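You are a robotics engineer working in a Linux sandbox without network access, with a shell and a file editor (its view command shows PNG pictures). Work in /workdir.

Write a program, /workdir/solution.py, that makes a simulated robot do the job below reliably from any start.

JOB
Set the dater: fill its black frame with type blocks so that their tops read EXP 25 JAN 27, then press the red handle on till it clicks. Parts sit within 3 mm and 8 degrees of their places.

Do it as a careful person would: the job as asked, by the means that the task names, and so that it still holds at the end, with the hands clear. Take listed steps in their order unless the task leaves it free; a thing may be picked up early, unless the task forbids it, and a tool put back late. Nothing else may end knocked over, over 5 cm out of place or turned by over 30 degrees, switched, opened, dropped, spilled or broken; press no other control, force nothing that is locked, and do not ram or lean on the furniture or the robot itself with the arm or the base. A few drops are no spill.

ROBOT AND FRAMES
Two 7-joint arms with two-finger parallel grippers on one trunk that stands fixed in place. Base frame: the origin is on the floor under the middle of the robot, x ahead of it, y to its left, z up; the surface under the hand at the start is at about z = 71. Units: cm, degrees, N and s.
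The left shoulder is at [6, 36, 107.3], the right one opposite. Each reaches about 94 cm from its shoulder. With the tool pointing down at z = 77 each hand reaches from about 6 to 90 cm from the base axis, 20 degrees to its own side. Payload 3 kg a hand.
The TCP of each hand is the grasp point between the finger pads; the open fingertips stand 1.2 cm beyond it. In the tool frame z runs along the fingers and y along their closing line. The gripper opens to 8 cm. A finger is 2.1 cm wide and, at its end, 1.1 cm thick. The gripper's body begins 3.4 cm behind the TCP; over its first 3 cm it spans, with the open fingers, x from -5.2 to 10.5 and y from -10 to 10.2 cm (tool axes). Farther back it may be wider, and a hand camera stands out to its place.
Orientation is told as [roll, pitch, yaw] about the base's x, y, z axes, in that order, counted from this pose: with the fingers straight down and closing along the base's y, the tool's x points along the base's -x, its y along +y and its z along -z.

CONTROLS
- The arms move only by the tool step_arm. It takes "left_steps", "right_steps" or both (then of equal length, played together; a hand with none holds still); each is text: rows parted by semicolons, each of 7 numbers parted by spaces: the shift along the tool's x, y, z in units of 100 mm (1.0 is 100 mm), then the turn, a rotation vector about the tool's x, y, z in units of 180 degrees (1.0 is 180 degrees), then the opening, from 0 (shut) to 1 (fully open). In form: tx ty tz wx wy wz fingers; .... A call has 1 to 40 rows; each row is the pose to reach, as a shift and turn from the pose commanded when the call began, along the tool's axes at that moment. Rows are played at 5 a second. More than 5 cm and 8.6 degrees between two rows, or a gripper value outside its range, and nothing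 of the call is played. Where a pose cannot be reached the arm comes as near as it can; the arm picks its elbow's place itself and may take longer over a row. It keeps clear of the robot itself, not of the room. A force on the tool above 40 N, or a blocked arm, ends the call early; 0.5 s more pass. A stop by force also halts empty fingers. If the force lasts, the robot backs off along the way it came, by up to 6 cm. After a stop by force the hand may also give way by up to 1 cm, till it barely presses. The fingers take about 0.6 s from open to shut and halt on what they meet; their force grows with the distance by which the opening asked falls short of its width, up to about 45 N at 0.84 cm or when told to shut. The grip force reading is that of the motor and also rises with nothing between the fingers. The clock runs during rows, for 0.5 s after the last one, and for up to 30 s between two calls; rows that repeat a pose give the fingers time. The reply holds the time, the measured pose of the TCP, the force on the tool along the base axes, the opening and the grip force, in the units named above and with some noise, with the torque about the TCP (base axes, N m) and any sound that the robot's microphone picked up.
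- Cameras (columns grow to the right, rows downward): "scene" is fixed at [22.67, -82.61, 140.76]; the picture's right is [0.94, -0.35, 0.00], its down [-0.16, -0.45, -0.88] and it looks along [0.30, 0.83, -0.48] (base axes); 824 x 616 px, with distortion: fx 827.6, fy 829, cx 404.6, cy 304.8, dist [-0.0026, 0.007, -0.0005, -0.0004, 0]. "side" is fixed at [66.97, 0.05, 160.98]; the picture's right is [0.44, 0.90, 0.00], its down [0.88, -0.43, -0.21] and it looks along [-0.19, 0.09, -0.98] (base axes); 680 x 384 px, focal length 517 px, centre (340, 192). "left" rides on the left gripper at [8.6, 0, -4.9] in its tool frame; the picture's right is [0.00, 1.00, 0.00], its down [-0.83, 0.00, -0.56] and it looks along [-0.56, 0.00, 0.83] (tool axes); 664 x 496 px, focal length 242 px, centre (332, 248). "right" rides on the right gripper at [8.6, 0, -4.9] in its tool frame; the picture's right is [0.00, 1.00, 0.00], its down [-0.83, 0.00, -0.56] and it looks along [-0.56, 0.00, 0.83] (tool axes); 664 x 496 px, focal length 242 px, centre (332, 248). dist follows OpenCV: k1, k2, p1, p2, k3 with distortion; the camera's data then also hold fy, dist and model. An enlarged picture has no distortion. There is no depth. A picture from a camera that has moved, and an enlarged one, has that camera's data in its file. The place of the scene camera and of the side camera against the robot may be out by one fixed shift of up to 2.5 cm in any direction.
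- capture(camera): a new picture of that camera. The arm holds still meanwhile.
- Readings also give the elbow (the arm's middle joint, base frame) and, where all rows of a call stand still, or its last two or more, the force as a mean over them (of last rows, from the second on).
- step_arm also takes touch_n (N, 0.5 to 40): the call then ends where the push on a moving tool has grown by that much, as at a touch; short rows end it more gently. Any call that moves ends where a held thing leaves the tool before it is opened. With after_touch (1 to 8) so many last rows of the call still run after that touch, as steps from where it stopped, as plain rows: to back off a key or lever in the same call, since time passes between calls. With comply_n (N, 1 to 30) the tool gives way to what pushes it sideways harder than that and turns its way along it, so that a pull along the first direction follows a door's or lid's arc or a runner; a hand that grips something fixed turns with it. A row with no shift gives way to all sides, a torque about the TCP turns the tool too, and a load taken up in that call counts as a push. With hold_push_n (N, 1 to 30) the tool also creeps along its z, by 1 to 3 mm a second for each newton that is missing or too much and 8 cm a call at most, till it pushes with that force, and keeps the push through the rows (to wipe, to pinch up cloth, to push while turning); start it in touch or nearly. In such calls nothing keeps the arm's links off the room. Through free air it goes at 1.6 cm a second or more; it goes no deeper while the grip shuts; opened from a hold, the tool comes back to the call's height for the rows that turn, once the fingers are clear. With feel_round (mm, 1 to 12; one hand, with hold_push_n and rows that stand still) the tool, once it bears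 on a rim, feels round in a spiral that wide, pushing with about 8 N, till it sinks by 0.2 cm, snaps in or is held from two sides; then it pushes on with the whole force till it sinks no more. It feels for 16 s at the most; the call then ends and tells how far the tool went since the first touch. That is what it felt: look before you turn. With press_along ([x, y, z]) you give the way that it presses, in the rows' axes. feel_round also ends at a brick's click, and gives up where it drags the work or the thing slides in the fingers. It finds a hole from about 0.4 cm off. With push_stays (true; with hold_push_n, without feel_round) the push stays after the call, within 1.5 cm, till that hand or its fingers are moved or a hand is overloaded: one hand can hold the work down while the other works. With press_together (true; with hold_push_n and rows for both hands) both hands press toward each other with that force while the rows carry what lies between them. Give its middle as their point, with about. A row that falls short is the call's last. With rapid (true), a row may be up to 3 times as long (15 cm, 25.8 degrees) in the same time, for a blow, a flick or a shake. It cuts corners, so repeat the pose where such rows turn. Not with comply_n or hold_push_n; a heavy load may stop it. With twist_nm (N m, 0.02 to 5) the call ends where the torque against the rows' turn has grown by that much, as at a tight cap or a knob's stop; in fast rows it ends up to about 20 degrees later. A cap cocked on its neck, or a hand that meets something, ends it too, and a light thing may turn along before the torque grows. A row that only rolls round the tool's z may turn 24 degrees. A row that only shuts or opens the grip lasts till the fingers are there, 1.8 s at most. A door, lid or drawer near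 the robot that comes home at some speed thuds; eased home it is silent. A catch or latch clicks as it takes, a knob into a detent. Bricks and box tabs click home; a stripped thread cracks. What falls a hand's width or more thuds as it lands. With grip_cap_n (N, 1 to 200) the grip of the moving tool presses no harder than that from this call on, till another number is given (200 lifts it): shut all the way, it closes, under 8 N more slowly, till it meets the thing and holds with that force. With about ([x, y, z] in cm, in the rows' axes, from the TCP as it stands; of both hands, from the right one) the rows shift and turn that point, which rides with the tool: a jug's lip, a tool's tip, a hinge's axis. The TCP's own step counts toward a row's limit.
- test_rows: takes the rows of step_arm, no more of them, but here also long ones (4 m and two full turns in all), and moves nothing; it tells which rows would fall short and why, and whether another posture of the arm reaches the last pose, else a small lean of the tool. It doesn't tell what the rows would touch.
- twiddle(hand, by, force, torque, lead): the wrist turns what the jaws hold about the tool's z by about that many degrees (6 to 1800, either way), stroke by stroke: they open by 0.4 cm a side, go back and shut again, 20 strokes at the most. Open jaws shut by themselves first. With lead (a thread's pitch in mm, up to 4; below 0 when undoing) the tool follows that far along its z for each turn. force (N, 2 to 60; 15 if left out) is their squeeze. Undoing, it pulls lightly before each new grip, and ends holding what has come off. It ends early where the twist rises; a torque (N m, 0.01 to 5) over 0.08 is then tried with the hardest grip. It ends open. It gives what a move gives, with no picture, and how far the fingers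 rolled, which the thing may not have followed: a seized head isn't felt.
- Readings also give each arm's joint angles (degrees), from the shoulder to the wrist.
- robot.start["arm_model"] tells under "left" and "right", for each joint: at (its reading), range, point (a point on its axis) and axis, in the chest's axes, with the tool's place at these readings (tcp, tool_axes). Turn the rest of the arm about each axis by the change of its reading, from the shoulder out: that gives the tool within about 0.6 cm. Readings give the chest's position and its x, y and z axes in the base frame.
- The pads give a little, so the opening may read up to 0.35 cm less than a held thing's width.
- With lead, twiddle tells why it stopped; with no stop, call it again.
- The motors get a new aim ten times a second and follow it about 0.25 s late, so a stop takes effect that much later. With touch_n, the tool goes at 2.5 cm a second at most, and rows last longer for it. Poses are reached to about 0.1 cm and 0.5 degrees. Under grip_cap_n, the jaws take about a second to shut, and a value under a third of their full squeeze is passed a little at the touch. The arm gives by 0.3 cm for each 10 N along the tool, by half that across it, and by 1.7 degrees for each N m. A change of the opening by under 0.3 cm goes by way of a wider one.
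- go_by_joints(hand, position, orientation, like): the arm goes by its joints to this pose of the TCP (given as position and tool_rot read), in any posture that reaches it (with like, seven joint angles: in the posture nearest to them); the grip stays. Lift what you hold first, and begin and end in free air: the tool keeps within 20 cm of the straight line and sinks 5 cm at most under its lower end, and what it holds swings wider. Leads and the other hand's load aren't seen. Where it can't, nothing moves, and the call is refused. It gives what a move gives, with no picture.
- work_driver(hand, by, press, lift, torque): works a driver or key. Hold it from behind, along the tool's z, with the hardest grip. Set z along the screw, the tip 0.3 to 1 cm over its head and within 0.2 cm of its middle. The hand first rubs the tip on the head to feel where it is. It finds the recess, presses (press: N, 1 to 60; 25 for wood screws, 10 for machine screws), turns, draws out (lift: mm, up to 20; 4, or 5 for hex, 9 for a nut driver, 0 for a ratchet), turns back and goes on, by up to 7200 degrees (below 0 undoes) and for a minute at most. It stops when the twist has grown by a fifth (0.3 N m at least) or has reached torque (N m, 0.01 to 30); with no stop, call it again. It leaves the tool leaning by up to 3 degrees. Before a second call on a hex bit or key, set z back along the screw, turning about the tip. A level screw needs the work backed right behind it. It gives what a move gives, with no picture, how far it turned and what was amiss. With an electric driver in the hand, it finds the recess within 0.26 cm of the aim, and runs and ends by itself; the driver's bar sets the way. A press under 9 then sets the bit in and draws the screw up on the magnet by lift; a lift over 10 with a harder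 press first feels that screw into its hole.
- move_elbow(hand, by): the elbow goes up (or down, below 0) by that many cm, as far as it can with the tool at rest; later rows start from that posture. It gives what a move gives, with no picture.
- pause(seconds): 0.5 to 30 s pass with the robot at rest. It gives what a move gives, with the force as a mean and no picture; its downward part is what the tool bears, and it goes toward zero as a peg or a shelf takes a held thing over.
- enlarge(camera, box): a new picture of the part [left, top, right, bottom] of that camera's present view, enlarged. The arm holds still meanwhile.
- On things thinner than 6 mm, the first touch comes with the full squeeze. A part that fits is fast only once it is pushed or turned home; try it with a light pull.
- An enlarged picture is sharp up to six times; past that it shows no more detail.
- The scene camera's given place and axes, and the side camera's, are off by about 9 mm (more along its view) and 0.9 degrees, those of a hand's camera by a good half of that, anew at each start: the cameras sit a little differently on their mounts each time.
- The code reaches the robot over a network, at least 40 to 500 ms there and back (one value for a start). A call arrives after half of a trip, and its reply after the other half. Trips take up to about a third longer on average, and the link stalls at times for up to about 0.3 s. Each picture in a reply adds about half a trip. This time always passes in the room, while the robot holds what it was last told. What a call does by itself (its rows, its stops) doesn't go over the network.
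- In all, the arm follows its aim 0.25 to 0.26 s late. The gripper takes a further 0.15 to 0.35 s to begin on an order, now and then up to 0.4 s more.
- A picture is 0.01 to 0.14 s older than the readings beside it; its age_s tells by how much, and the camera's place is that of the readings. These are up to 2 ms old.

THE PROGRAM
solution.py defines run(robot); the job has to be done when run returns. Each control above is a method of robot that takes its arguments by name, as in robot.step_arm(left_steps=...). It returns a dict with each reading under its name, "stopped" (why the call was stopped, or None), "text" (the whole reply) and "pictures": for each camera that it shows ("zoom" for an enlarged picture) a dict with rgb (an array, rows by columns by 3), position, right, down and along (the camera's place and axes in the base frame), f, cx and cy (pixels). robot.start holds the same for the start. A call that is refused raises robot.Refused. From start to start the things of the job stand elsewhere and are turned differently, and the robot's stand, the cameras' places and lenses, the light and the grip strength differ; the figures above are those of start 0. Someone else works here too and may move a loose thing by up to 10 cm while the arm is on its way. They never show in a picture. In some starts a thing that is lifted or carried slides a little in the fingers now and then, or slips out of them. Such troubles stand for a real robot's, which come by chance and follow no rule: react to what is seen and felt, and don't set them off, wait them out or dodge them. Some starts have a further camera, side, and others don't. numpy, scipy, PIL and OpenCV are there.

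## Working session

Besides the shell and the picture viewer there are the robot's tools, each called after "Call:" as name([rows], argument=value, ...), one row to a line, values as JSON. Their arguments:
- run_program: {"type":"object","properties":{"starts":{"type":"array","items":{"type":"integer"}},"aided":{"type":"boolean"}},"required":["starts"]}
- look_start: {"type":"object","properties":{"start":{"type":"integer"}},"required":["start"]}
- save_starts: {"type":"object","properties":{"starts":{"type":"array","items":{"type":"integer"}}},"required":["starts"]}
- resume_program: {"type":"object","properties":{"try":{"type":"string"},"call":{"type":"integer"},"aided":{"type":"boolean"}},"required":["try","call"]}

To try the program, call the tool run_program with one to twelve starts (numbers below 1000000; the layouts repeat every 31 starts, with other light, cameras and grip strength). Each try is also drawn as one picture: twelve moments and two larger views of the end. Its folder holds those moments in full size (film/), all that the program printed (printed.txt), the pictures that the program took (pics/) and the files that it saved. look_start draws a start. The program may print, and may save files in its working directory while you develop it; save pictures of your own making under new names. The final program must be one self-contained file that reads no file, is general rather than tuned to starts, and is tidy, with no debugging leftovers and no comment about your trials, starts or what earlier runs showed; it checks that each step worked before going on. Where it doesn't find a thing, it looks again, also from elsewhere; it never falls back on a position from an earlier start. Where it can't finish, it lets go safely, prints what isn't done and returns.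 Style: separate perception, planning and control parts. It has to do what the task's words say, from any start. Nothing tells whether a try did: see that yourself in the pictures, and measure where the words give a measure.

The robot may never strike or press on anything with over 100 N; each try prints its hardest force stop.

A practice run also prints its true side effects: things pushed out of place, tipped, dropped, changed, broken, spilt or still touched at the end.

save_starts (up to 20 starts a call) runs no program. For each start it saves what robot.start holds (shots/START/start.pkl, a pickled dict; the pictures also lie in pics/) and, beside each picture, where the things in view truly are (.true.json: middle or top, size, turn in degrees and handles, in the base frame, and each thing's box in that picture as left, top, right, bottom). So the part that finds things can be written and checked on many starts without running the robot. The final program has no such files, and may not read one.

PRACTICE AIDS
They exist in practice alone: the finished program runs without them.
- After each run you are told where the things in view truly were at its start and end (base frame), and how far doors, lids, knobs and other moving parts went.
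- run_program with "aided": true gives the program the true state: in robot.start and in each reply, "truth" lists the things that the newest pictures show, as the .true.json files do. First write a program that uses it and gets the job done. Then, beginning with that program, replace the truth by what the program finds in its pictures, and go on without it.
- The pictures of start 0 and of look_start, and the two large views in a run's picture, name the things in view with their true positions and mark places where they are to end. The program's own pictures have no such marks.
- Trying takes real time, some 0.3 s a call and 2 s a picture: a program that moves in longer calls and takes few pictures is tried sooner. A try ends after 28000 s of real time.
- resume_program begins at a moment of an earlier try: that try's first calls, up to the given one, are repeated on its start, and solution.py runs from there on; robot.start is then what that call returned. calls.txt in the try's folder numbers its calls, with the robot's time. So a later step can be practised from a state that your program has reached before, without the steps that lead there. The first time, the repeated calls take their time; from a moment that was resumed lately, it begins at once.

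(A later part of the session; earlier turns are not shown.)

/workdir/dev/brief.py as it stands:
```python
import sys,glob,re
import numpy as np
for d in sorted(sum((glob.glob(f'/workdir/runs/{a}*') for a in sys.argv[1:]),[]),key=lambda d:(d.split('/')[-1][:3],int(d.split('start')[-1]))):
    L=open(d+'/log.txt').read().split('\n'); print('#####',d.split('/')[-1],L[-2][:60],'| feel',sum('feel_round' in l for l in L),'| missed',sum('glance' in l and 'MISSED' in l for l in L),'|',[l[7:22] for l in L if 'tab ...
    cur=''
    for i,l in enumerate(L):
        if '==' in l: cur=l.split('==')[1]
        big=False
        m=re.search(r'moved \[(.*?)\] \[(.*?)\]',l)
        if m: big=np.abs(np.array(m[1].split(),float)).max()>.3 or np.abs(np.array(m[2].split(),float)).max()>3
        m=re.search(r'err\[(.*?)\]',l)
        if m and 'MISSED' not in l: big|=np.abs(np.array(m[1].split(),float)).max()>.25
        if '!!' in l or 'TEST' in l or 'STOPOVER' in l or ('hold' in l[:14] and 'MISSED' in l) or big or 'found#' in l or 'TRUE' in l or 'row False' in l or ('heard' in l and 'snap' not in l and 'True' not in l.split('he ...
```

Call:
run_program(starts=[105,106,107,108,109,110,111,112,113,114,115,116], aided=true)

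```text
start 105: the program ran to its end; ended at 402 s after 291 calls; force stops 0; side effects: none; picture: runs/031_start105/film.png
truly, at the start (base frame, cm): exp type block middle [58.3, -11.7, 72.9], turned -135.0 degrees; two type block middle [84.4, -0.6, 72.5], turned -105.0 degrees; five type block middle [59.7, 4.9, 72.5], turned 139.0 degrees; jan type block middle [79.6, 4.7, 72.5], turned 120.0 degrees; two type block middle [62.6, -24.2, 72.5], turned -19.0 degrees; seven type block middle [67.0, 2.4, 72.5], turned 139.0 degrees; dater handle middle [69.0, -15.0, 73.8], turned -162.0 degrees; three type block middle [54.6, -15.4, 72.9], turned -135.0 degrees; kitchen scale tare button middle [68.5, -28.2, 72.9], slid to -0.0 (shut 0.0, open 0.2); dater frame middle [73.2, 11.0, 72.8], turned -135.0 degrees; jun type block middle [62.4, -7.6, 72.9], turned -135.0 degrees; one type block middle [56.6, -4.9, 72.9], turned -135.0 degrees; kitchen scale middle [78.5, -30.4, 71.9], turned -135.0 degrees; black marker pen middle [85.6, -6.1, 71.9], turned 135.0 degrees; marker cap middle [89.2, -2.8, 72.0], turned 134.0 degrees
truly, at the end (base frame, cm): exp type block middle [76.9, 14.7, 73.1], turned -135.0 degrees; two type block middle [75.1, 12.9, 73.1], turned -135.0 degrees; five type block middle [73.8, 11.7, 73.1], turned -135.0 degrees; jan type block middle [72.1, 9.9, 73.1], turned -135.0 degrees; two type block middle [70.3, 8.0, 73.1], turned -135.0 degrees; seven type block middle [69.0, 6.8, 73.1], turned -135.0 degrees; dater handle middle [73.2, 11.0, 76.3], turned -135.0 degrees; dater frame middle [73.2, 11.0, 72.8], turned -135.0 degrees; jun type block middle [62.4, -7.6, 72.9], turned -135.0 degrees; marker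 cap middle [89.2, -2.8, 72.0], turned 134.0 degrees; black marker pen middle [85.6, -6.1, 71.9], turned 135.0 degrees; one type block middle [56.6, -4.9, 72.9], turned -135.0 degrees; three type block middle [54.6, -15.4, 72.9], turned -135.0 degrees; order card middle [87.3, -18.7, 71.0], turned -47.0 degrees; kitchen scale tare button middle [68.5, -28.2, 72.9], slid to -0.0 (shut 0.0, open 0.2)
truly, parts that move: kitchen scale tare button slides from 0 (shut) to 2 (open) mm: -0 at the start, -0 to -0 on the way, -0 at the end; top cabinet drawer slides from 0 (shut) to 455 (open) mm: 0 at the start, 0 to 0 on the way, 0 at the end; right front corner flap turns from 0 (shut) to 90 (open) degrees: 0 at the start, 0 to 0 on the way, 0 at the end
The dater reads EXP 25 JAN 27 and its handle is on.

start 106: the program ran to its end; ended at 392 s after 249 calls; force stops 0; side effects: none; picture: runs/031_start106/film.png
truly, at the start (base frame, cm): exp type block middle [65.7, -11.1, 72.5], turned 116.0 degrees; two type block middle [62.4, -18.1, 72.5], turned 23.0 degrees; five type block middle [63.3, 1.3, 72.5], turned -102.0 degrees; jan type block middle [55.4, -19.9, 72.5], turned 110.0 degrees; two type block middle [71.2, -6.4, 72.5], turned 64.0 degrees; seven type block middle [66.0, -2.0, 72.5], turned -143.0 degrees; dater handle middle [77.6, 4.4, 73.8], turned -160.0 degrees; three type block middle [47.5, -15.4, 72.9], turned -135.0 degrees; dater frame middle [66.1, 11.0, 72.8], turned -135.0 degrees; jun type block middle [55.4, -7.6, 72.9], turned -135.0 degrees; one type block middle [49.5, -4.9, 72.9], turned -135.0 degrees; kitchen scale tare button middle [61.5, -28.2, 72.9], slid to -0.0 (shut 0.0, open 0.2); kitchen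 scale middle [71.4, -30.4, 71.9], turned -135.0 degrees
truly, at the end (base frame, cm): exp type block middle [69.8, 14.6, 73.1], turned -135.0 degrees; two type block middle [63.2, 8.0, 73.1], turned -135.0 degrees; five type block middle [66.7, 11.6, 73.1], turned -135.0 degrees; jan type block middle [64.9, 9.8, 73.1], turned -135.0 degrees; two type block middle [68.0, 12.9, 73.1], turned -135.0 degrees; seven type block middle [61.9, 6.8, 73.1], turned -135.0 degrees; dater handle middle [66.1, 11.0, 76.3], turned -135.0 degrees; dater frame middle [66.1, 11.0, 72.8], turned -135.0 degrees; jun type block middle [55.4, -7.6, 72.9], turned -135.0 degrees; marker cap middle [82.1, -2.8, 72.0], turned 134.0 degrees; black marker pen middle [78.5, -6.1, 71.9], turned 135.0 degrees; one type block middle [49.5, -4.9, 72.9], turned -135.0 degrees; three type block middle [47.5, -15.4, 72.9], turned -135.0 degrees; order card middle [80.3, -18.7, 71.0], turned -47.0 degrees; kitchen scale tare button middle [61.5, -28.2, 72.9], slid to -0.0 (shut 0.0, open 0.2)
truly, parts that move: kitchen scale tare button slides from 0 (shut) to 2 (open) mm: -0 at the start, -0 to -0 on the way, -0 at the end; right front corner flap tab turns from 0 (shut) to 60 (open) degrees: 0 at the start, 0 to 0 on the way, 0 at the end; right front corner flap turns from 0 (shut) to 90 (open) degrees: 0 at the start, 0 to 0 on the way, 0 at the end; top cabinet drawer slides from 0 (shut) to 455 (open) mm: 0 at the start, 0 to 0 on the way, 0 at the end
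The dater reads EXP 25 JAN 27 and its handle is on.

start 107: the program ran to its end; ended at 295 s after 250 calls; force stops 0; side effects: none; picture: runs/031_start107/film.png
truly, at the start (base frame, cm): exp type block middle [68.2, 6.6, 72.5], turned 178.0 degrees; two type block middle [59.1, -0.6, 72.5], turned -60.0 degrees; five type block middle [48.5, -7.6, 72.5], turned 124.0 degrees; jan type block middle [54.5, 15.4, 72.5], turned 135.0 degrees; two type block middle [53.9, -4.9, 72.5], turned -83.0 degrees; seven type block middle [62.3, 2.8, 72.5], turned 23.0 degrees; dater handle middle [68.7, 18.4, 73.8], turned -137.0 degrees; dater frame middle [62.6, 21.6, 72.8], turned -135.0 degrees; one type block middle [46.0, 5.7, 72.9], turned -135.0 degrees; kitchen scale tare button middle [57.9, -17.6, 72.9], slid to -0.0 (shut 0.0, open 0.2); three type block middle [44.0, -4.8, 72.9], turned -135.0 degrees; jun type block middle [51.8, 3.1, 72.9], turned -135.0 degrees; kitchen scale middle [67.9, -19.8, 71.9], turned -135.0 degrees; black marker pen middle [74.9, 4.5, 71.9], turned 135.0 degrees; marker cap middle [78.6, 7.8, 72.0], turned 134.0 degrees; order card middle [76.7, -8.1, 71.0], turned -47.0 degrees
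truly, at the end (base frame, cm): exp type block middle [66.2, 25.3, 73.1], turned -135.0 degrees; two type block middle [64.4, 23.5, 73.1], turned -135.0 degrees; five type block middle [63.2, 22.3, 73.1], turned -135.0 degrees; jan type block middle [61.4, 20.5, 73.1], turned -135.0 degrees; two type block middle [59.6, 18.7, 73.1], turned -135.0 degrees; seven type block middle [58.4, 17.4, 73.1], turned -135.0 degrees; dater handle middle [62.5, 21.6, 76.3], turned -135.0 degrees; dater frame middle [62.5, 21.6, 72.8], turned -135.0 degrees; jun type block middle [51.8, 3.1, 72.9], turned -135.0 degrees; marker cap middle [78.6, 7.8, 72.0], turned 134.0 degrees; black marker pen middle [74.9, 4.5, 71.9], turned 135.0 degrees; one type block middle [46.0, 5.7, 72.9], turned -135.0 degrees; three type block middle [44.0, -4.8, 72.9], turned -135.0 degrees; order card middle [76.7, -8.1, 71.0], turned -47.0 degrees; kitchen scale tare button middle [57.9, -17.6, 72.9], slid to -0.0 (shut 0.0, open 0.2)
truly, parts that move: kitchen scale tare button slides from 0 (shut) to 2 (open) mm: -0 at the start, -0 to -0 on the way, -0 at the end; right front corner flap tab turns from 0 (shut) to 60 (open) degrees: 0 at the start, 0 to 0 on the way, 0 at the end; right front corner flap turns from 0 (shut) to 90 (open) degrees: 0 at the start, 0 to 0 on the way, 0 at the end; right front corner flap turns from 0 (shut) to 90 (open) degrees: 0 at the start, 0 to 0 on the way, 0 at the end; right front corner flap turns from 0 (shut) to 90 (open) degrees: 0 at the start, 0 to 0 on the way, 0 at the end; right side wall turns from 0 (shut) to 90 (open) degrees: 0 at the start, 0 to 0 on the way, 0 at the end; top cabinet drawer slides from 0 (shut) to 455 (open) mm: 0 at the start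, 0 to 0 on the way, 0 at the end
The dater reads EXP 25 JAN 27 and its handle is on.

start 108: the program ran to its end; ended at 402 s after 248 calls; force stops 0; side effects: none; picture: runs/031_start108/film.png
truly, at the start (base frame, cm): exp type block middle [55.4, -10.6, 72.5], turned -124.0 degrees; two type block middle [51.6, 16.7, 72.5], turned -40.0 degrees; five type block middle [50.9, -9.7, 72.5], turned 122.0 degrees; jan type block middle [75.3, 22.9, 72.5], turned -78.0 degrees; two type block middle [40.6, 6.5, 72.5], turned -110.0 degrees; seven type block middle [56.0, -0.3, 72.5], turned 122.0 degrees; dater handle middle [70.4, 14.3, 73.8], turned -80.0 degrees; kitchen scale tare button middle [57.9, -17.6, 72.9], slid to -0.0 (shut 0.0, open 0.2); kitchen scale middle [67.9, -19.8, 71.9], turned -135.0 degrees; dater frame middle [62.6, 21.6, 72.8], turned -135.0 degrees; order card middle [76.7, -8.1, 71.0], turned -47.0 degrees; three type block middle [44.0, -4.8, 72.9], turned -135.0 degrees; rubber stamp middle [86.3, -28.3, 74.9], turned -131.0 degrees; ink pad middle [79.5, -37.1, 71.8], turned -135.0 degrees; card offcut middle [84.1, -17.7, 71.0], turned -115.0 degrees; jun type block middle [51.8, 3.1, 72.9], turned -135.0 degrees
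truly, at the end (base frame, cm): exp type block middle [66.2, 25.2, 73.1], turned -135.0 degrees; two type block middle [64.6, 23.5, 73.1], turned -135.0 degrees; five type block middle [63.2, 22.2, 73.1], turned -134.0 degrees; jan type block middle [61.5, 20.4, 73.1], turned -135.0 degrees; two type block middle [59.7, 18.7, 73.1], turned -135.0 degrees; seven type block middle [58.4, 17.3, 73.1], turned -135.0 degrees; dater handle middle [62.6, 21.6, 76.3], turned 45.0 degrees; dater frame middle [62.6, 21.6, 72.8], turned -135.0 degrees; jun type block middle [51.8, 3.1, 72.9], turned -135.0 degrees; marker cap middle [78.6, 7.8, 72.0], turned 134.0 degrees; black marker pen middle [74.9, 4.5, 71.9], turned 135.0 degrees; one type block middle [46.0, 5.7, 72.9], turned -135.0 degrees; three type block middle [44.0, -4.8, 72.9], turned -135.0 degrees; order card middle [76.7, -8.1, 71.0], turned -47.0 degrees; kitchen scale tare button middle [57.9, -17.6, 72.9], slid to -0.0 (shut 0.0, open 0.2)
truly, parts that move: kitchen scale tare button slides from 0 (shut) to 2 (open) mm: -0 at the start, -0 to -0 on the way, -0 at the end; top cabinet drawer slides from 0 (shut) to 455 (open) mm: 0 at the start, 0 to 0 on the way, 0 at the end; right front corner flap tab turns from 0 (shut) to 60 (open) degrees: 0 at the start, 0 to 0 on the way, 0 at the end; right front corner flap turns from 0 (shut) to 90 (open) degrees: 0 at the start, 0 to 0 on the way, 0 at the end; right front corner flap turns from 0 (shut) to 90 (open) degrees: 0 at the start, 0 to 0 on the way, 0 at the end
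The dater reads EXP 25 JAN 27 and its handle is on.

start 109: the program ran to its end; ended at 423 s after 298 calls; force stops 1, the hardest at 40 N; side effects: none; picture: runs/031_start109/film.png
truly, at the start (base frame, cm): exp type block middle [58.7, -4.2, 72.5], turned -38.0 degrees; two type block middle [68.5, 11.9, 72.5], turned 99.0 degrees; five type block middle [61.7, 26.8, 72.5], turned -131.0 degrees; jan type block middle [66.8, 5.6, 72.5], turned -50.0 degrees; two type block middle [39.6, 6.7, 72.5], turned 33.0 degrees; seven type block middle [54.4, -8.0, 72.5], turned -3.0 degrees; dater handle middle [77.3, 25.2, 73.8], turned -127.0 degrees; three type block middle [47.5, -1.3, 72.9], turned -135.0 degrees; kitchen scale tare button middle [61.5, -14.1, 72.9], slid to -0.0 (shut 0.0, open 0.2); jun type block middle [55.4, 6.6, 72.9], turned -135.0 degrees; one type block middle [49.5, 9.2, 72.9], turned -135.0 degrees; dater frame middle [66.1, 25.1, 72.8], turned -135.0 degrees; kitchen scale middle [71.4, -16.2, 71.9], turned -135.0 degrees
truly, at the end (base frame, cm): exp type block middle [69.8, 28.8, 73.1], turned -135.0 degrees; two type block middle [68.0, 27.0, 73.1], turned -135.0 degrees; five type block middle [66.7, 25.7, 73.1], turned -135.0 degrees; jan type block middle [65.0, 24.0, 73.1], turned -135.0 degrees; two type block middle [63.2, 22.2, 73.1], turned -135.0 degrees; seven type block middle [61.9, 20.9, 73.1], turned -135.0 degrees; dater handle middle [66.1, 25.1, 76.3], turned -135.0 degrees; dater frame middle [66.1, 25.1, 72.7], turned -135.0 degrees; jun type block middle [55.4, 6.6, 72.9], turned -135.0 degrees; marker cap middle [82.1, 11.3, 72.0], turned 134.0 degrees; black marker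 pen middle [78.5, 8.0, 71.9], turned 135.0 degrees; one type block middle [49.5, 9.2, 72.9], turned -135.0 degrees; three type block middle [47.5, -1.3, 72.9], turned -135.0 degrees; order card middle [80.3, -4.6, 71.0], turned -47.0 degrees; kitchen scale tare button middle [61.5, -14.1, 72.9], slid to -0.0 (shut 0.0, open 0.2)
truly, parts that move: kitchen scale tare button slides from 0 (shut) to 2 (open) mm: -0 at the start, -0 to -0 on the way, -0 at the end; right front corner flap tab turns from 0 (shut) to 60 (open) degrees: 0 at the start, 0 to 0 on the way, 0 at the end; top cabinet drawer slides from 0 (shut) to 455 (open) mm: 0 at the start, 0 to 0 on the way, 0 at the end; right front corner flap turns from 0 (shut) to 90 (open) degrees: 0 at the start, 0 to 0 on the way, 0 at the end; right front corner flap turns from 0 (shut) to 90 (open) degrees: 0 at the start, 0 to 0 on the way, 0 at the end; right front corner flap turns from 0 (shut) to 90 (open) degrees: 0 at the start, 0 to 0 on the way, 0 at the end
The dater reads EXP 25 JAN 27 and its handle is on.

start 110: the program ran to its end; ended at 301 s after 249 calls; force stops 0; side effects: none; picture: runs/031_start110/film.png
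truly, at the start (base frame, cm): exp type block middle [46.9, -11.5, 72.5], turned 24.0 degrees; two type block middle [64.1, 6.1, 72.5], turned 133.0 degrees; five type block middle [59.8, 3.5, 72.5], turned 157.0 degrees; jan type block middle [35.3, 2.2, 72.5], turned 54.0 degrees; two type block middle [52.0, -5.0, 72.5], turned -32.0 degrees; seven type block middle [64.7, 1.8, 72.5], turned 100.0 degrees; dater handle middle [74.0, 23.7, 73.8], turned -137.0 degrees; kitchen scale middle [64.4, -23.3, 71.9], turned -135.0 degrees; kitchen scale tare button middle [54.4, -21.1, 72.9], slid to -0.0 (shut 0.0, open 0.2); dater frame middle [59.0, 18.0, 72.8], turned -135.0 degrees; order card middle [73.2, -11.7, 71.0], turned -47.0 degrees; card offcut middle [80.6, -21.2, 71.0], turned -115.0 degrees; ink pad middle [76.0, -40.6, 71.8], turned -135.0 degrees; rubber stamp middle [82.7, -31.8, 74.9], turned -131.0 degrees; three type block middle [40.4, -8.3, 72.9], turned -135.0 degrees; jun type block middle [48.3, -0.5, 72.9], turned -135.0 degrees
truly, at the end (base frame, cm): exp type block middle [62.7, 21.8, 73.1], turned -136.0 degrees; two type block middle [61.0, 20.0, 73.1], turned -135.0 degrees; five type block middle [59.6, 18.7, 73.1], turned -135.0 degrees; jan type block middle [57.9, 17.0, 73.1], turned -135.0 degrees; two type block middle [56.1, 15.2, 73.1], turned -135.0 degrees; seven type block middle [54.9, 13.9, 73.1], turned -135.0 degrees; dater handle middle [59.0, 18.1, 76.3], turned -135.0 degrees; dater frame middle [59.0, 18.1, 72.8], turned -135.0 degrees; jun type block middle [48.3, -0.5, 72.9], turned -135.0 degrees; marker cap middle [75.0, 4.3, 72.0], turned 134.0 degrees; black marker pen middle [71.4, 1.0, 71.9], turned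 135.0 degrees; one type block middle [42.4, 2.1, 72.9], turned -135.0 degrees; three type block middle [40.4, -8.3, 72.9], turned -135.0 degrees; order card middle [73.2, -11.7, 71.0], turned -47.0 degrees; kitchen scale tare button middle [54.4, -21.1, 72.9], slid to -0.0 (shut 0.0, open 0.2)
truly, parts that move: kitchen scale tare button slides from 0 (shut) to 2 (open) mm: -0 at the start, -0 to -0 on the way, -0 at the end; right front corner flap tab turns from 0 (shut) to 60 (open) degrees: 0 at the start, 0 to 0 on the way, 0 at the end; right front corner flap turns from 0 (shut) to 90 (open) degrees: 0 at the start, 0 to 0 on the way, 0 at the end; right front corner flap turns from 0 (shut) to 90 (open) degrees: 0 at the start, 0 to 0 on the way, 0 at the end; right front corner flap turns from 0 (shut) to 90 (open) degrees: 0 at the start, 0 to 0 on the way, 0 at the end; right side wall front tab turns from 0 (shut) to 60 (open) degrees: -0 at the start, -0 to -0 on the way, -0 at the end; top cabinet drawer slides from 0 (shut) to 455 (open) mm: 0 at the start, 0 to 0 on the way, 0 at the end
The dater reads EXP 25 JAN 27 and its handle is on.

start 111: the program ran to its end; ended at 333 s after 274 calls; force stops 0; side effects: none; picture: runs/031_start111/film.png
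truly, at the start (base frame, cm): exp type block middle [64.0, -0.1, 72.5], turned 105.0 degrees; two type block middle [71.5, 6.5, 72.5], turned -165.0 degrees; five type block middle [64.7, 9.7, 72.5], turned -1.0 degrees; jan type block middle [56.8, 16.3, 72.5], turned -122.0 degrees; two type block middle [37.4, -3.2, 72.5], turned -91.0 degrees; seven type block middle [50.9, -12.7, 72.5], turned 44.0 degrees; dater handle middle [77.3, 16.6, 73.8], turned 74.0 degrees; kitchen scale tare button middle [57.9, -24.7, 72.9], slid to -0.0 (shut 0.0, open 0.2); jun type block middle [51.8, -4.0, 72.9], turned -135.0 degrees; dater frame middle [62.6, 14.5, 72.8], turned -135.0 degrees; three type block middle [44.0, -11.9, 72.9], turned -135.0 degrees; one type block middle [46.0, -1.4, 72.9], turned -135.0 degrees; kitchen scale middle [67.9, -26.9, 71.9], turned -135.0 degrees; black marker pen middle [74.9, -2.6, 71.9], turned 135.0 degrees; order card middle [76.7, -15.2, 71.0], turned -47.0 degrees; marker cap middle [78.6, 0.7, 72.0], turned 134.0 degrees
truly, at the end (base frame, cm): exp type block middle [66.3, 18.2, 73.1], turned -135.0 degrees; two type block middle [64.5, 16.5, 73.1], turned -135.0 degrees; five type block middle [63.2, 15.2, 73.1], turned -135.0 degrees; jan type block middle [61.5, 13.4, 73.1], turned -135.0 degrees; two type block middle [59.7, 11.6, 73.1], turned -136.0 degrees; seven type block middle [58.4, 10.4, 73.1], turned -135.0 degrees; dater handle middle [62.6, 14.5, 76.3], turned 45.0 degrees; dater frame middle [62.6, 14.5, 72.8], turned -135.0 degrees; jun type block middle [51.8, -4.0, 72.9], turned -135.0 degrees; marker cap middle [78.6, 0.7, 72.0], turned 134.0 degrees; black marker pen middle [74.9, -2.6, 71.9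], turned 135.0 degrees; one type block middle [46.0, -1.4, 72.9], turned -135.0 degrees; three type block middle [44.0, -11.9, 72.9], turned -135.0 degrees; order card middle [76.7, -15.2, 71.0], turned -47.0 degrees; kitchen scale tare button middle [57.9, -24.7, 72.9], slid to -0.0 (shut 0.0, open 0.2)
truly, parts that move: kitchen scale tare button slides from 0 (shut) to 2 (open) mm: -0 at the start, -0 to -0 on the way, -0 at the end; top cabinet drawer slides from 0 (shut) to 455 (open) mm: 0 at the start, 0 to 0 on the way, 0 at the end; right front corner flap tab turns from 0 (shut) to 60 (open) degrees: 0 at the start, 0 to 0 on the way, 0 at the end; right front corner flap turns from 0 (shut) to 90 (open) degrees: 0 at the start, 0 to 0 on the way, 0 at the end; right front corner flap turns from 0 (shut) to 90 (open) degrees: 0 at the start, 0 to 0 on the way, 0 at the end; right side wall front tab turns from 0 (shut) to 60 (open) degrees: -0 at the start, -0 to -0 on the way, -0 at the end
The dater reads EXP 25 JAN 27 and its handle is on.

start 112: the program ran to its end; ended at 327 s after 245 calls; force stops 0; side effects: none; picture: runs/031_start112/film.png
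truly, at the start (base frame, cm): exp type block middle [60.7, -10.9, 72.5], turned 25.0 degrees; two type block middle [70.3, 16.5, 72.5], turned 157.0 degrees; five type block middle [62.5, -1.9, 72.5], turned 115.0 degrees; jan type block middle [61.7, 20.4, 72.5], turned 154.0 degrees; two type block middle [71.2, 1.5, 72.5], turned -136.0 degrees; seven type block middle [56.2, 15.9, 72.5], turned -75.0 degrees; dater handle middle [77.7, 11.9, 73.8], turned -101.0 degrees; kitchen scale tare button middle [65.0, -17.6, 72.9], slid to -0.0 (shut 0.0, open 0.2); kitchen scale middle [75.0, -19.8, 71.9], turned -135.0 degrees; three type block middle [51.1, -4.8, 72.9], turned -135.0 degrees; dater frame middle [69.6, 21.6, 72.8], turned -135.0 degrees; one type block middle [53.0, 5.7, 72.9], turned -135.0 degrees; jun type block middle [58.9, 3.1, 72.9], turned -135.0 degrees; ink pad middle [86.6, -37.1, 71.8], turned -135.0 degrees; order card middle [83.8, -8.1, 71.0], turned -47.0 degrees
truly, at the end (base frame, cm): exp type block middle [73.3, 25.2, 73.1], turned -135.0 degrees; two type block middle [71.5, 23.5, 73.1], turned -135.0 degrees; five type block middle [70.2, 22.2, 73.1], turned -135.0 degrees; jan type block middle [68.5, 20.5, 73.1], turned -135.0 degrees; two type block middle [66.8, 18.6, 73.1], turned -134.0 degrees; seven type block middle [65.5, 17.4, 73.1], turned -135.0 degrees; dater handle middle [69.7, 21.6, 76.3], turned -135.0 degrees; dater frame middle [69.7, 21.6, 72.8], turned -135.0 degrees; jun type block middle [58.9, 3.1, 72.9], turned -135.0 degrees; marker cap middle [85.6, 7.8, 72.0], turned 134.0 degrees; black marker pen middle [82.0, 4.5, 71.9], turned 135.0 degrees; one type block middle [53.0, 5.7, 72.9], turned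 -135.0 degrees; three type block middle [51.1, -4.8, 72.9], turned -135.0 degrees; order card middle [83.8, -8.1, 71.0], turned -47.0 degrees; kitchen scale tare button middle [65.0, -17.6, 72.9], slid to -0.0 (shut 0.0, open 0.2)
truly, parts that move: kitchen scale tare button slides from 0 (shut) to 2 (open) mm: -0 at the start, -0 to -0 on the way, -0 at the end; right front corner flap tab turns from 0 (shut) to 60 (open) degrees: 0 at the start, 0 to 0 on the way, 0 at the end; top cabinet drawer slides from 0 (shut) to 455 (open) mm: 0 at the start, 0 to 0 on the way, 0 at the end; right front corner flap turns from 0 (shut) to 90 (open) degrees: 0 at the start, 0 to 0 on the way, 0 at the end
The dater reads EXP 25 JAN 27 and its handle is on.

start 113: the program ran to its end; ended at 346 s after 243 calls; force stops 0; side effects: none; picture: runs/031_start113/film.png
truly, at the start (base frame, cm): exp type block middle [56.7, 12.2, 72.5], turned 132.0 degrees; two type block middle [65.3, -7.5, 72.5], turned 100.0 degrees; five type block middle [64.9, 8.5, 72.5], turned 155.0 degrees; jan type block middle [61.9, 0.9, 72.7], turned -8.0 degrees; two type block middle [67.7, 0.4, 72.5], turned -13.0 degrees; seven type block middle [55.1, -10.1, 72.5], turned -79.0 degrees; dater handle middle [74.6, 8.8, 73.8], turned 32.0 degrees; jun type block middle [55.4, -0.5, 72.9], turned -135.0 degrees; kitchen scale tare button middle [61.4, -21.1, 72.9], slid to -0.0 (shut 0.0, open 0.2); three type block middle [47.5, -8.3, 72.9], turned -135.0 degrees; one type block middle [49.5, 2.1, 72.9], turned -135.0 degrees; kitchen scale middle [71.4, -23.3, 71.9], turned -135.0 degrees; black marker pen middle [78.5, 0.9, 71.9], turned 135.0 degrees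; order card middle [80.3, -11.7, 71.0], turned -47.0 degrees; marker cap middle [82.1, 4.3, 72.0], turned 134.0 degrees; dater frame middle [66.1, 18.0, 72.8], turned -135.0 degrees
truly, at the end (base frame, cm): exp type block middle [69.9, 21.6, 73.1], turned -135.0 degrees; two type block middle [63.3, 15.1, 73.1], turned -135.0 degrees; five type block middle [66.8, 18.6, 73.1], turned -135.0 degrees; jan type block middle [65.0, 16.8, 73.1], turned -135.0 degrees; two type block middle [68.1, 19.9, 73.1], turned -135.0 degrees; seven type block middle [62.0, 13.8, 73.1], turned -135.0 degrees; dater handle middle [66.2, 18.0, 76.3], turned 45.0 degrees; dater frame middle [66.2, 18.0, 72.8], turned -135.0 degrees; jun type block middle [55.4, -0.5, 72.9], turned -135.0 degrees; marker cap middle [82.1, 4.3, 72.0], turned 134.0 degrees; black marker pen middle [78.5, 0.9, 71.9], turned 135.0 degrees; one type block middle [49.5, 2.1, 72.9], turned -135.0 degrees; three type block middle [47.5, -8.3, 72.9], turned -135.0 degrees; order card middle [80.3, -11.7, 71.0], turned -47.0 degrees; kitchen scale tare button middle [61.4, -21.1, 72.9], slid to -0.0 (shut 0.0, open 0.2)
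truly, parts that move: kitchen scale tare button slides from 0 (shut) to 2 (open) mm: -0 at the start, -0 to -0 on the way, -0 at the end; top cabinet drawer slides from 0 (shut) to 455 (open) mm: 0 at the start, 0 to 0 on the way, 0 at the end; right front corner flap tab turns from 0 (shut) to 60 (open) degrees: 0 at the start, 0 to 0 on the way, 0 at the end
The dater reads EXP 25 JAN 27 and its handle is on.

start 114: the program ran to its end; ended at 365 s after 269 calls; force stops 0; side effects: none; picture: runs/031_start114/film.png
truly, at the start (base frame, cm): exp type block middle [82.8, 14.1, 72.5], turned 64.0 degrees; two type block middle [80.0, 23.0, 72.5], turned -100.0 degrees; five type block middle [75.8, 17.5, 72.5], turned -72.0 degrees; jan type block middle [59.5, -2.0, 72.5], turned 76.0 degrees; two type block middle [50.3, 3.0, 72.9], turned -135.0 degrees; seven type block middle [50.8, 8.4, 72.5], turned 41.0 degrees; dater handle middle [71.8, 2.2, 73.8], turned -140.0 degrees; kitchen scale tare button middle [68.5, -14.1, 72.9], slid to -0.0 (shut 0.0, open 0.2); three type block middle [54.6, -1.3, 72.9], turned -135.0 degrees; dater frame middle [73.2, 25.1, 72.8], turned -135.0 degrees; kitchen scale middle [78.5, -16.2, 71.9], turned -135.0 degrees; jun type block middle [62.4, 6.6, 72.9], turned -135.0 degrees; one type block middle [56.6, 9.2, 72.9], turned -135.0 degrees
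truly, at the end (base frame, cm): exp type block middle [76.9, 28.8, 73.1], turned -135.0 degrees; two type block middle [75.1, 27.0, 73.1], turned -135.0 degrees; five type block middle [73.8, 25.7, 73.1], turned -135.0 degrees; jan type block middle [72.1, 24.0, 73.1], turned -135.0 degrees; two type block middle [70.3, 22.2, 73.1], turned -135.0 degrees; seven type block middle [69.0, 21.0, 73.1], turned -135.0 degrees; dater handle middle [73.2, 25.1, 76.3], turned -135.0 degrees; dater frame middle [73.2, 25.1, 72.8], turned -135.0 degrees; jun type block middle [62.4, 6.6, 72.9], turned -135.0 degrees; marker cap middle [89.2, 11.3, 72.0], turned 134.0 degrees; black marker pen middle [85.6, 8.0, 71.9], turned 135.0 degrees; one type block middle [56.6, 9.2, 72.9], turned -135.0 degrees; three type block middle [54.6, -1.3, 72.9], turned -135.0 degrees; order card middle [87.3, -4.6, 71.0], turned -47.0 degrees; kitchen scale tare button middle [68.5, -14.1, 72.9], slid to -0.0 (shut 0.0, open 0.2)
truly, parts that move: kitchen scale tare button slides from 0 (shut) to 2 (open) mm: -0 at the start, -0 to -0 on the way, -0 at the end; right front corner flap tab turns from 0 (shut) to 60 (open) degrees: 0 at the start, 0 to 0 on the way, 0 at the end; right front corner flap turns from 0 (shut) to 90 (open) degrees: 0 at the start, 0 to 0 on the way, 0 at the end; top cabinet drawer slides from 0 (shut) to 455 (open) mm: 0 at the start, 0 to 0 on the way, 0 at the end
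The dater reads EXP 25 JAN 27 and its handle is on.

start 115: the program ran to its end; ended at 362 s after 280 calls; force stops 0; side effects: none; picture: runs/031_start115/film.png
truly, at the start (base frame, cm): exp type block middle [58.3, -4.6, 72.9], turned -135.0 degrees; two type block middle [72.5, 7.5, 72.5], turned 29.0 degrees; five type block middle [66.9, -9.9, 72.5], turned 147.0 degrees; jan type block middle [74.5, -3.0, 72.5], turned 11.0 degrees; two type block middle [76.1, 11.8, 72.5], turned 105.0 degrees; seven type block middle [57.7, 8.4, 72.5], turned 56.0 degrees; dater handle middle [86.4, 17.7, 73.8], turned -142.0 degrees; dater frame middle [73.2, 18.0, 72.8], turned -135.0 degrees; kitchen scale tare button middle [68.5, -21.1, 72.9], slid to -0.0 (shut 0.0, open 0.2); three type block middle [54.6, -8.3, 72.9], turned -135.0 degrees; jun type block middle [62.4, -0.5, 72.9], turned -135.0 degrees; one type block middle [56.6, 2.1, 72.9], turned -135.0 degrees; kitchen scale middle [78.5, -23.3, 71.9], turned -135.0 degrees
truly, at the end (base frame, cm): exp type block middle [76.9, 21.7, 73.1], turned -135.0 degrees; two type block middle [70.2, 15.1, 73.1], turned -135.0 degrees; five type block middle [73.8, 18.6, 73.1], turned -135.0 degrees; jan type block middle [72.0, 16.9, 73.1], turned -135.0 degrees; two type block middle [75.1, 19.9, 73.1], turned -136.0 degrees; seven type block middle [69.0, 13.9, 73.1], turned -135.0 degrees; dater handle middle [73.2, 18.0, 76.3], turned -135.0 degrees; dater frame middle [73.2, 18.0, 72.8], turned -135.0 degrees; jun type block middle [62.4, -0.5, 72.9], turned -135.0 degrees; marker cap middle [89.2, 4.3, 72.0], turned 134.0 degrees; black marker pen middle [85.6, 1.0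, 71.9], turned 135.0 degrees; one type block middle [56.6, 2.1, 72.9], turned -135.0 degrees; three type block middle [54.6, -8.3, 72.9], turned -135.0 degrees; order card middle [87.3, -11.7, 71.0], turned -47.0 degrees; kitchen scale tare button middle [68.5, -21.1, 72.9], slid to -0.0 (shut 0.0, open 0.2)
truly, parts that move: kitchen scale tare button slides from 0 (shut) to 2 (open) mm: -0 at the start, -0 to -0 on the way, -0 at the end; right front corner flap tab turns from 0 (shut) to 60 (open) degrees: 0 at the start, 0 to 0 on the way, 0 at the end; top cabinet drawer slides from 0 (shut) to 455 (open) mm: 0 at the start, 0 to 0 on the way, 0 at the end; right front corner flap turns from 0 (shut) to 90 (open) degrees: 0 at the start, 0 to 0 on the way, 0 at the end; right front corner flap turns from 0 (shut) to 90 (open) degrees: 0 at the start, 0 to 0 on the way, 0 at the end; right front corner flap turns from 0 (shut) to 90 (open) degrees: 0 at the start, 0 to 0 on the way, 0 at the end
The dater reads EXP 25 JAN 27 and its handle is on.

start 116: the program ran to its end; ended at 324 s after 231 calls; force stops 0; side effects: none; picture: runs/031_start116/film.png
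truly, at the start (base frame, cm): exp type block middle [58.9, 10.3, 72.5], turned 170.0 degrees; two type block middle [68.1, -10.9, 72.5], turned -69.0 degrees; five type block middle [51.0, 2.7, 72.5], turned -105.0 degrees; jan type block middle [64.2, 16.0, 72.5], turned 21.0 degrees; two type block middle [47.9, -1.1, 72.5], turned -132.0 degrees; seven type block middle [60.6, -11.1, 72.5], turned 161.0 degrees; dater handle middle [77.7, 6.7, 73.8], turned -150.0 degrees; kitchen scale tare button middle [65.0, -24.7, 72.9], slid to -0.0 (shut 0.0, open 0.2); three type block middle [51.1, -11.9, 72.9], turned -135.0 degrees; jun type block middle [58.9, -4.0, 72.9], turned -135.0 degrees; dater frame middle [69.7, 14.5, 72.8], turned -135.0 degrees; one type block middle [53.0, -1.4, 72.9], turned -135.0 degrees; kitchen scale middle [75.0, -26.9, 71.9], turned -135.0 degrees; order card middle [83.8, -15.2, 71.0], turned -47.0 degrees; black marker pen middle [82.0, -2.6, 71.9], turned 135.0 degrees
truly, at the end (base frame, cm): exp type block middle [73.3, 18.2, 73.1], turned -135.0 degrees; two type block middle [71.6, 16.4, 73.1], turned -135.0 degrees; five type block middle [70.3, 15.2, 73.1], turned -135.0 degrees; jan type block middle [68.5, 13.4, 73.1], turned -135.0 degrees; two type block middle [66.8, 11.6, 73.1], turned -135.0 degrees; seven type block middle [65.5, 10.4, 73.1], turned -135.0 degrees; dater handle middle [69.6, 14.5, 76.3], turned -135.0 degrees; dater frame middle [69.6, 14.5, 72.8], turned -135.0 degrees; jun type block middle [58.9, -4.0, 72.9], turned -135.0 degrees; marker cap middle [85.6, 0.7, 72.0], turned 134.0 degrees; black marker pen middle [82.0, -2.6, 71.9], turned 135.0 degrees; one type block middle [53.0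, -1.4, 72.9], turned -135.0 degrees; three type block middle [51.1, -11.9, 72.9], turned -135.0 degrees; order card middle [83.8, -15.2, 71.0], turned -47.0 degrees; kitchen scale tare button middle [65.0, -24.7, 72.9], slid to -0.0 (shut 0.0, open 0.2)
truly, parts that move: kitchen scale tare button slides from 0 (shut) to 2 (open) mm: -0 at the start, -0 to -0 on the way, -0 at the end; top cabinet drawer slides from 0 (shut) to 455 (open) mm: 0 at the start, 0 to 0 on the way, 0 at the end; right front corner flap tab turns from 0 (shut) to 60 (open) degrees: 0 at the start, 0 to 0 on the way, 0 at the end
The dater reads EXP 25 JAN 27 and its handle is on.
```

```bash
cd /workdir; python3 dev/brief.py 031 | cut -c1-170; grep -B8 -A8 'FORCE STOP' runs/031_start109/log.txt | cut -c1-220
```

```text
##### 031_start105  401.8 end calls 291 real 319 cpu 30 | feel 0 | missed 3 | ['table 70.92 fra'] ['0.021']
 2 1       64.8   plan STOPOVER cost 12.1 fitter open 2.6 tool [83.80 -0.60 73.72 | 165.3 l30.0] grasp [-0.   -0.57 -0.2 ] goal [74.50 0.50 73.92 | -100.0 t0.0]
##### 031_start106  391.6 end calls 249 real 295 cpu 24 | feel 0 | missed 0 | ['table 70.92 fra'] ['0.028']
 2 1       76.8 !! Dropped the part slipped out of the fingers in play
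 2 1       76.8 !! search 2 near [71.09 -6.43 80.29]
 2 1       80.7    found#56 ['[62.36 -18.08 73.92 | 23.2 t0.0]', '[70.97 -6.43 73.92 | 64.5 t0.0]']
##### 031_start107  295.1 end calls 250 real 270 cpu 26 | feel 0 | missed 4 | ['table 70.95 fra'] ['0.021']
 handle None  258.4 !! search handle near [68.72 18.49 72.54]
 handle None  261.2    found#225 ['[77.93 16.41 72.57 | 40.7 t0.0]']
##### 031_start108  401.6 end calls 248 real 326 cpu 26 | feel 1 | missed 2 | ['table 70.96 fra'] ['0.022']
##### 031_start109  422.4 end calls 298 real 333 cpu 36 | feel 0 | missed 1 | ['table 71.00 fra'] ['0.023']
 5 2      109.5   plan STOPOVER cost 11.1 fitter open 2.6 tool [61.77 26.90 74.15 | -41.4 l0.0] grasp [0.   0.   0.15] goal [68.50 15.50 74.00 | -140.0 t0.0]
 7 5      277.6 !! FORCE STOP #197
 EXP 0    311.8   hold#219 moved [ 0.08 -0.04  0.32] [-0.4 -1.2 -0. ] [69.85 28.86 77.73 | -135.0 t1.1]  err[ 0.04  0.03 -0.07] yaw0.0 tilt 1
 handle None  384.2 !! Dropped the part slipped out of the fingers in play
 handle None  384.2 !! search handle near [77.4  25.26 80.41]
 handle None  387.6    found#273 ['[77.73 25.32 72.59 | 53.5 t0.0]']
 handle None  409.3   hold#290 moved [0.01 0.08 1.14] [-0.2 -0.5  0.1] [66.25 25.27 77.37 | 45.0 t0.8]  err[ 0.04  0.08 -0.03] yaw-180.0 tilt 1
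##### 031_start110  301.1 end calls 249 real 287 cpu 28 | feel 0 | missed 4 | ['table 70.90 fra'] ['0.021']
 7 5      173.8   hold#143 MISSED [54.78 13.87 77.98 | -134.9 t0.2]  err[-0.03 -0.03 -0.12] yaw0.1 tilt 0
##### 031_start111  332.5 end calls 274 real 292 cpu 28 | feel 0 | missed 5 | ['table 70.98 fra'] ['0.023']
 EXP 0    199.3 !! Setback the fingers did not close squarely on the part in grip
##### 031_start112  327.2 end calls 245 real 283 cpu 26 | feel 2 | missed 1 | ['table 70.94 fra'] ['0.020']
##### 031_start113  345.7 end calls 243 real 301 cpu 26 | feel 3 | missed 0 | ['table 70.99 fra'] ['0.020']
##### 031_start114  364.4 end calls 269 real 292 cpu 25 | feel 0 | missed 0 | ['table 71.00 fra'] ['0.020']
 EXP 0    212.8   plan STOPOVER cost 9.1 fitter open 4.0 tool [82.59 14.32 73.80 | -25.5 l5.0] grasp [ 0.   0.3 -0.2] goal [74.50 15.50 74.00 | 60.0 t0.0]
##### 031_start115  361.7 end calls 280 real 310 cpu 31 | feel 1 | missed 2 | ['table 70.97 fra'] ['0.019']
 7 5      182.4 !! Dropped the part slipped out of the fingers in play
 7 5      182.4 !! search 7 near [65.76 12.41 80.73]
 7 5      185.6    found#145 ['[64.25 11.60 73.97 | 155.3 t0.0]']
 7 5      207.8   hold#162 MISSED [68.83 13.82 78.01 | -134.8 t0.3]  err[-0.08 -0.07 -0.09] yaw0.2 tilt 0
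 EXP 0    251.8   hold#195 moved [-0.02 -0.04  0.36] [ 0.  -0.3 -0.1] [76.69 21.65 77.64 | -134.8 t0.2]  err[-0.11 -0.06  0.04] yaw0.2 tilt 0
 handle None  325.9 !! Dropped the part slipped out of the fingers in play
 handle None  325.9 !! search handle near [86.24 17.67 80.45]
 handle None  329.0    found#255 ['[85.96 17.92 72.57 | 41.0 t0.0]']
##### 031_start116  324.3 end calls 231 real 273 cpu 24 | feel 0 | missed 0 | ['table 70.95 fra'] ['0.021']
 254.1   grip 7 gap 2.11 at [54.62 -7.92 73.82 | -2.0 l0.4]
 266.5   hold#188 moved [ 0.05 -0.02 -0.  ] [ 0.1 -0.5 -0.2] [62.03 21.13 78.02 | -134.6 t0.4]  err[ 0.03  0.02 -0.08] yaw0.4 tilt 0
 271.9    #192 {'touch_n': 4.0} [61.84, 20.91, 75.44] [-1.0, -0.9, 0.6] 2.11 ['stopped in row 11 (left hand): the force on the tool changed by as much as was asked; the commanded pose now l']
 273.4    #194 {'touch_n': 4.0} [61.81, 20.94, 75.39] [0.7, 0.0, -0.4] 2.11 ['stopped in row 3 (left hand): the force on the tool changed by as much as was asked; the commanded pose now li']
 273.4   touch at [-0.06 -0.09  0.98]
 275.2    #195 {'hold_push_n': 7} [61.8, 20.89, 74.7] [-3.9, 0.7, 9.5] 2.11 []
 275.2   hold#196 moved [-0.    0.01  0.02] [-0.1  0.4  0.1] [61.98 21.08 74.86 | -135.2 t0.3]  err[-0.02  0.09 -0.04] yaw-0.2 tilt 1
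 275.2   in True [-0.02 -0.05  0.28]
 277.6 !! FORCE STOP #197
 277.6    #197 {} [61.79, 20.91, 74.75] [-0.2, -0.3, -0.2] 2.7 ['stopped in row 1 (left hand): the force on the tool passed its limit at 40 N (the readings are from after the ']
 279.3   glance#199 7 seen [62.00 21.13 74.56 | -135.0 t0.0] res 40 err[-0.    0.03 -0.04] yaw0.0 tilt 0
 279.3 == EXP 0
 284.0   glance#203 EXP seen [58.74 -4.07 74.00 | -38.0 t0.0] res 46 err[ 0.04  0.13 -0.  ] yaw0.0 tilt 0
 284.0   plan final cost 0.0 fitter open 3.4 tool [58.74 -4.07 73.80 | -38.0 l0.0] grasp [ 0.   0.  -0.2] goal [69.85 28.88 74.59 | -135.0 t0.0]
 290.2   glance#206 EXP seen [58.72 -4.08 74.00 | -38.0 t0.0] res 41 err[ 0.02  0.12 -0.  ] yaw0.0 tilt 0
 299.1   grip EXP gap 2.13 at [58.74 -4.10 73.77 | -38.0 l0.2]
 311.8   hold#219 moved [ 0.08 -0.04  0.32] [-0.4 -1.2 -0. ] [69.85 28.86 77.73 | -135.0 t1.1]  err[ 0.04  0.03 -0.07] yaw0.0 tilt 1
```

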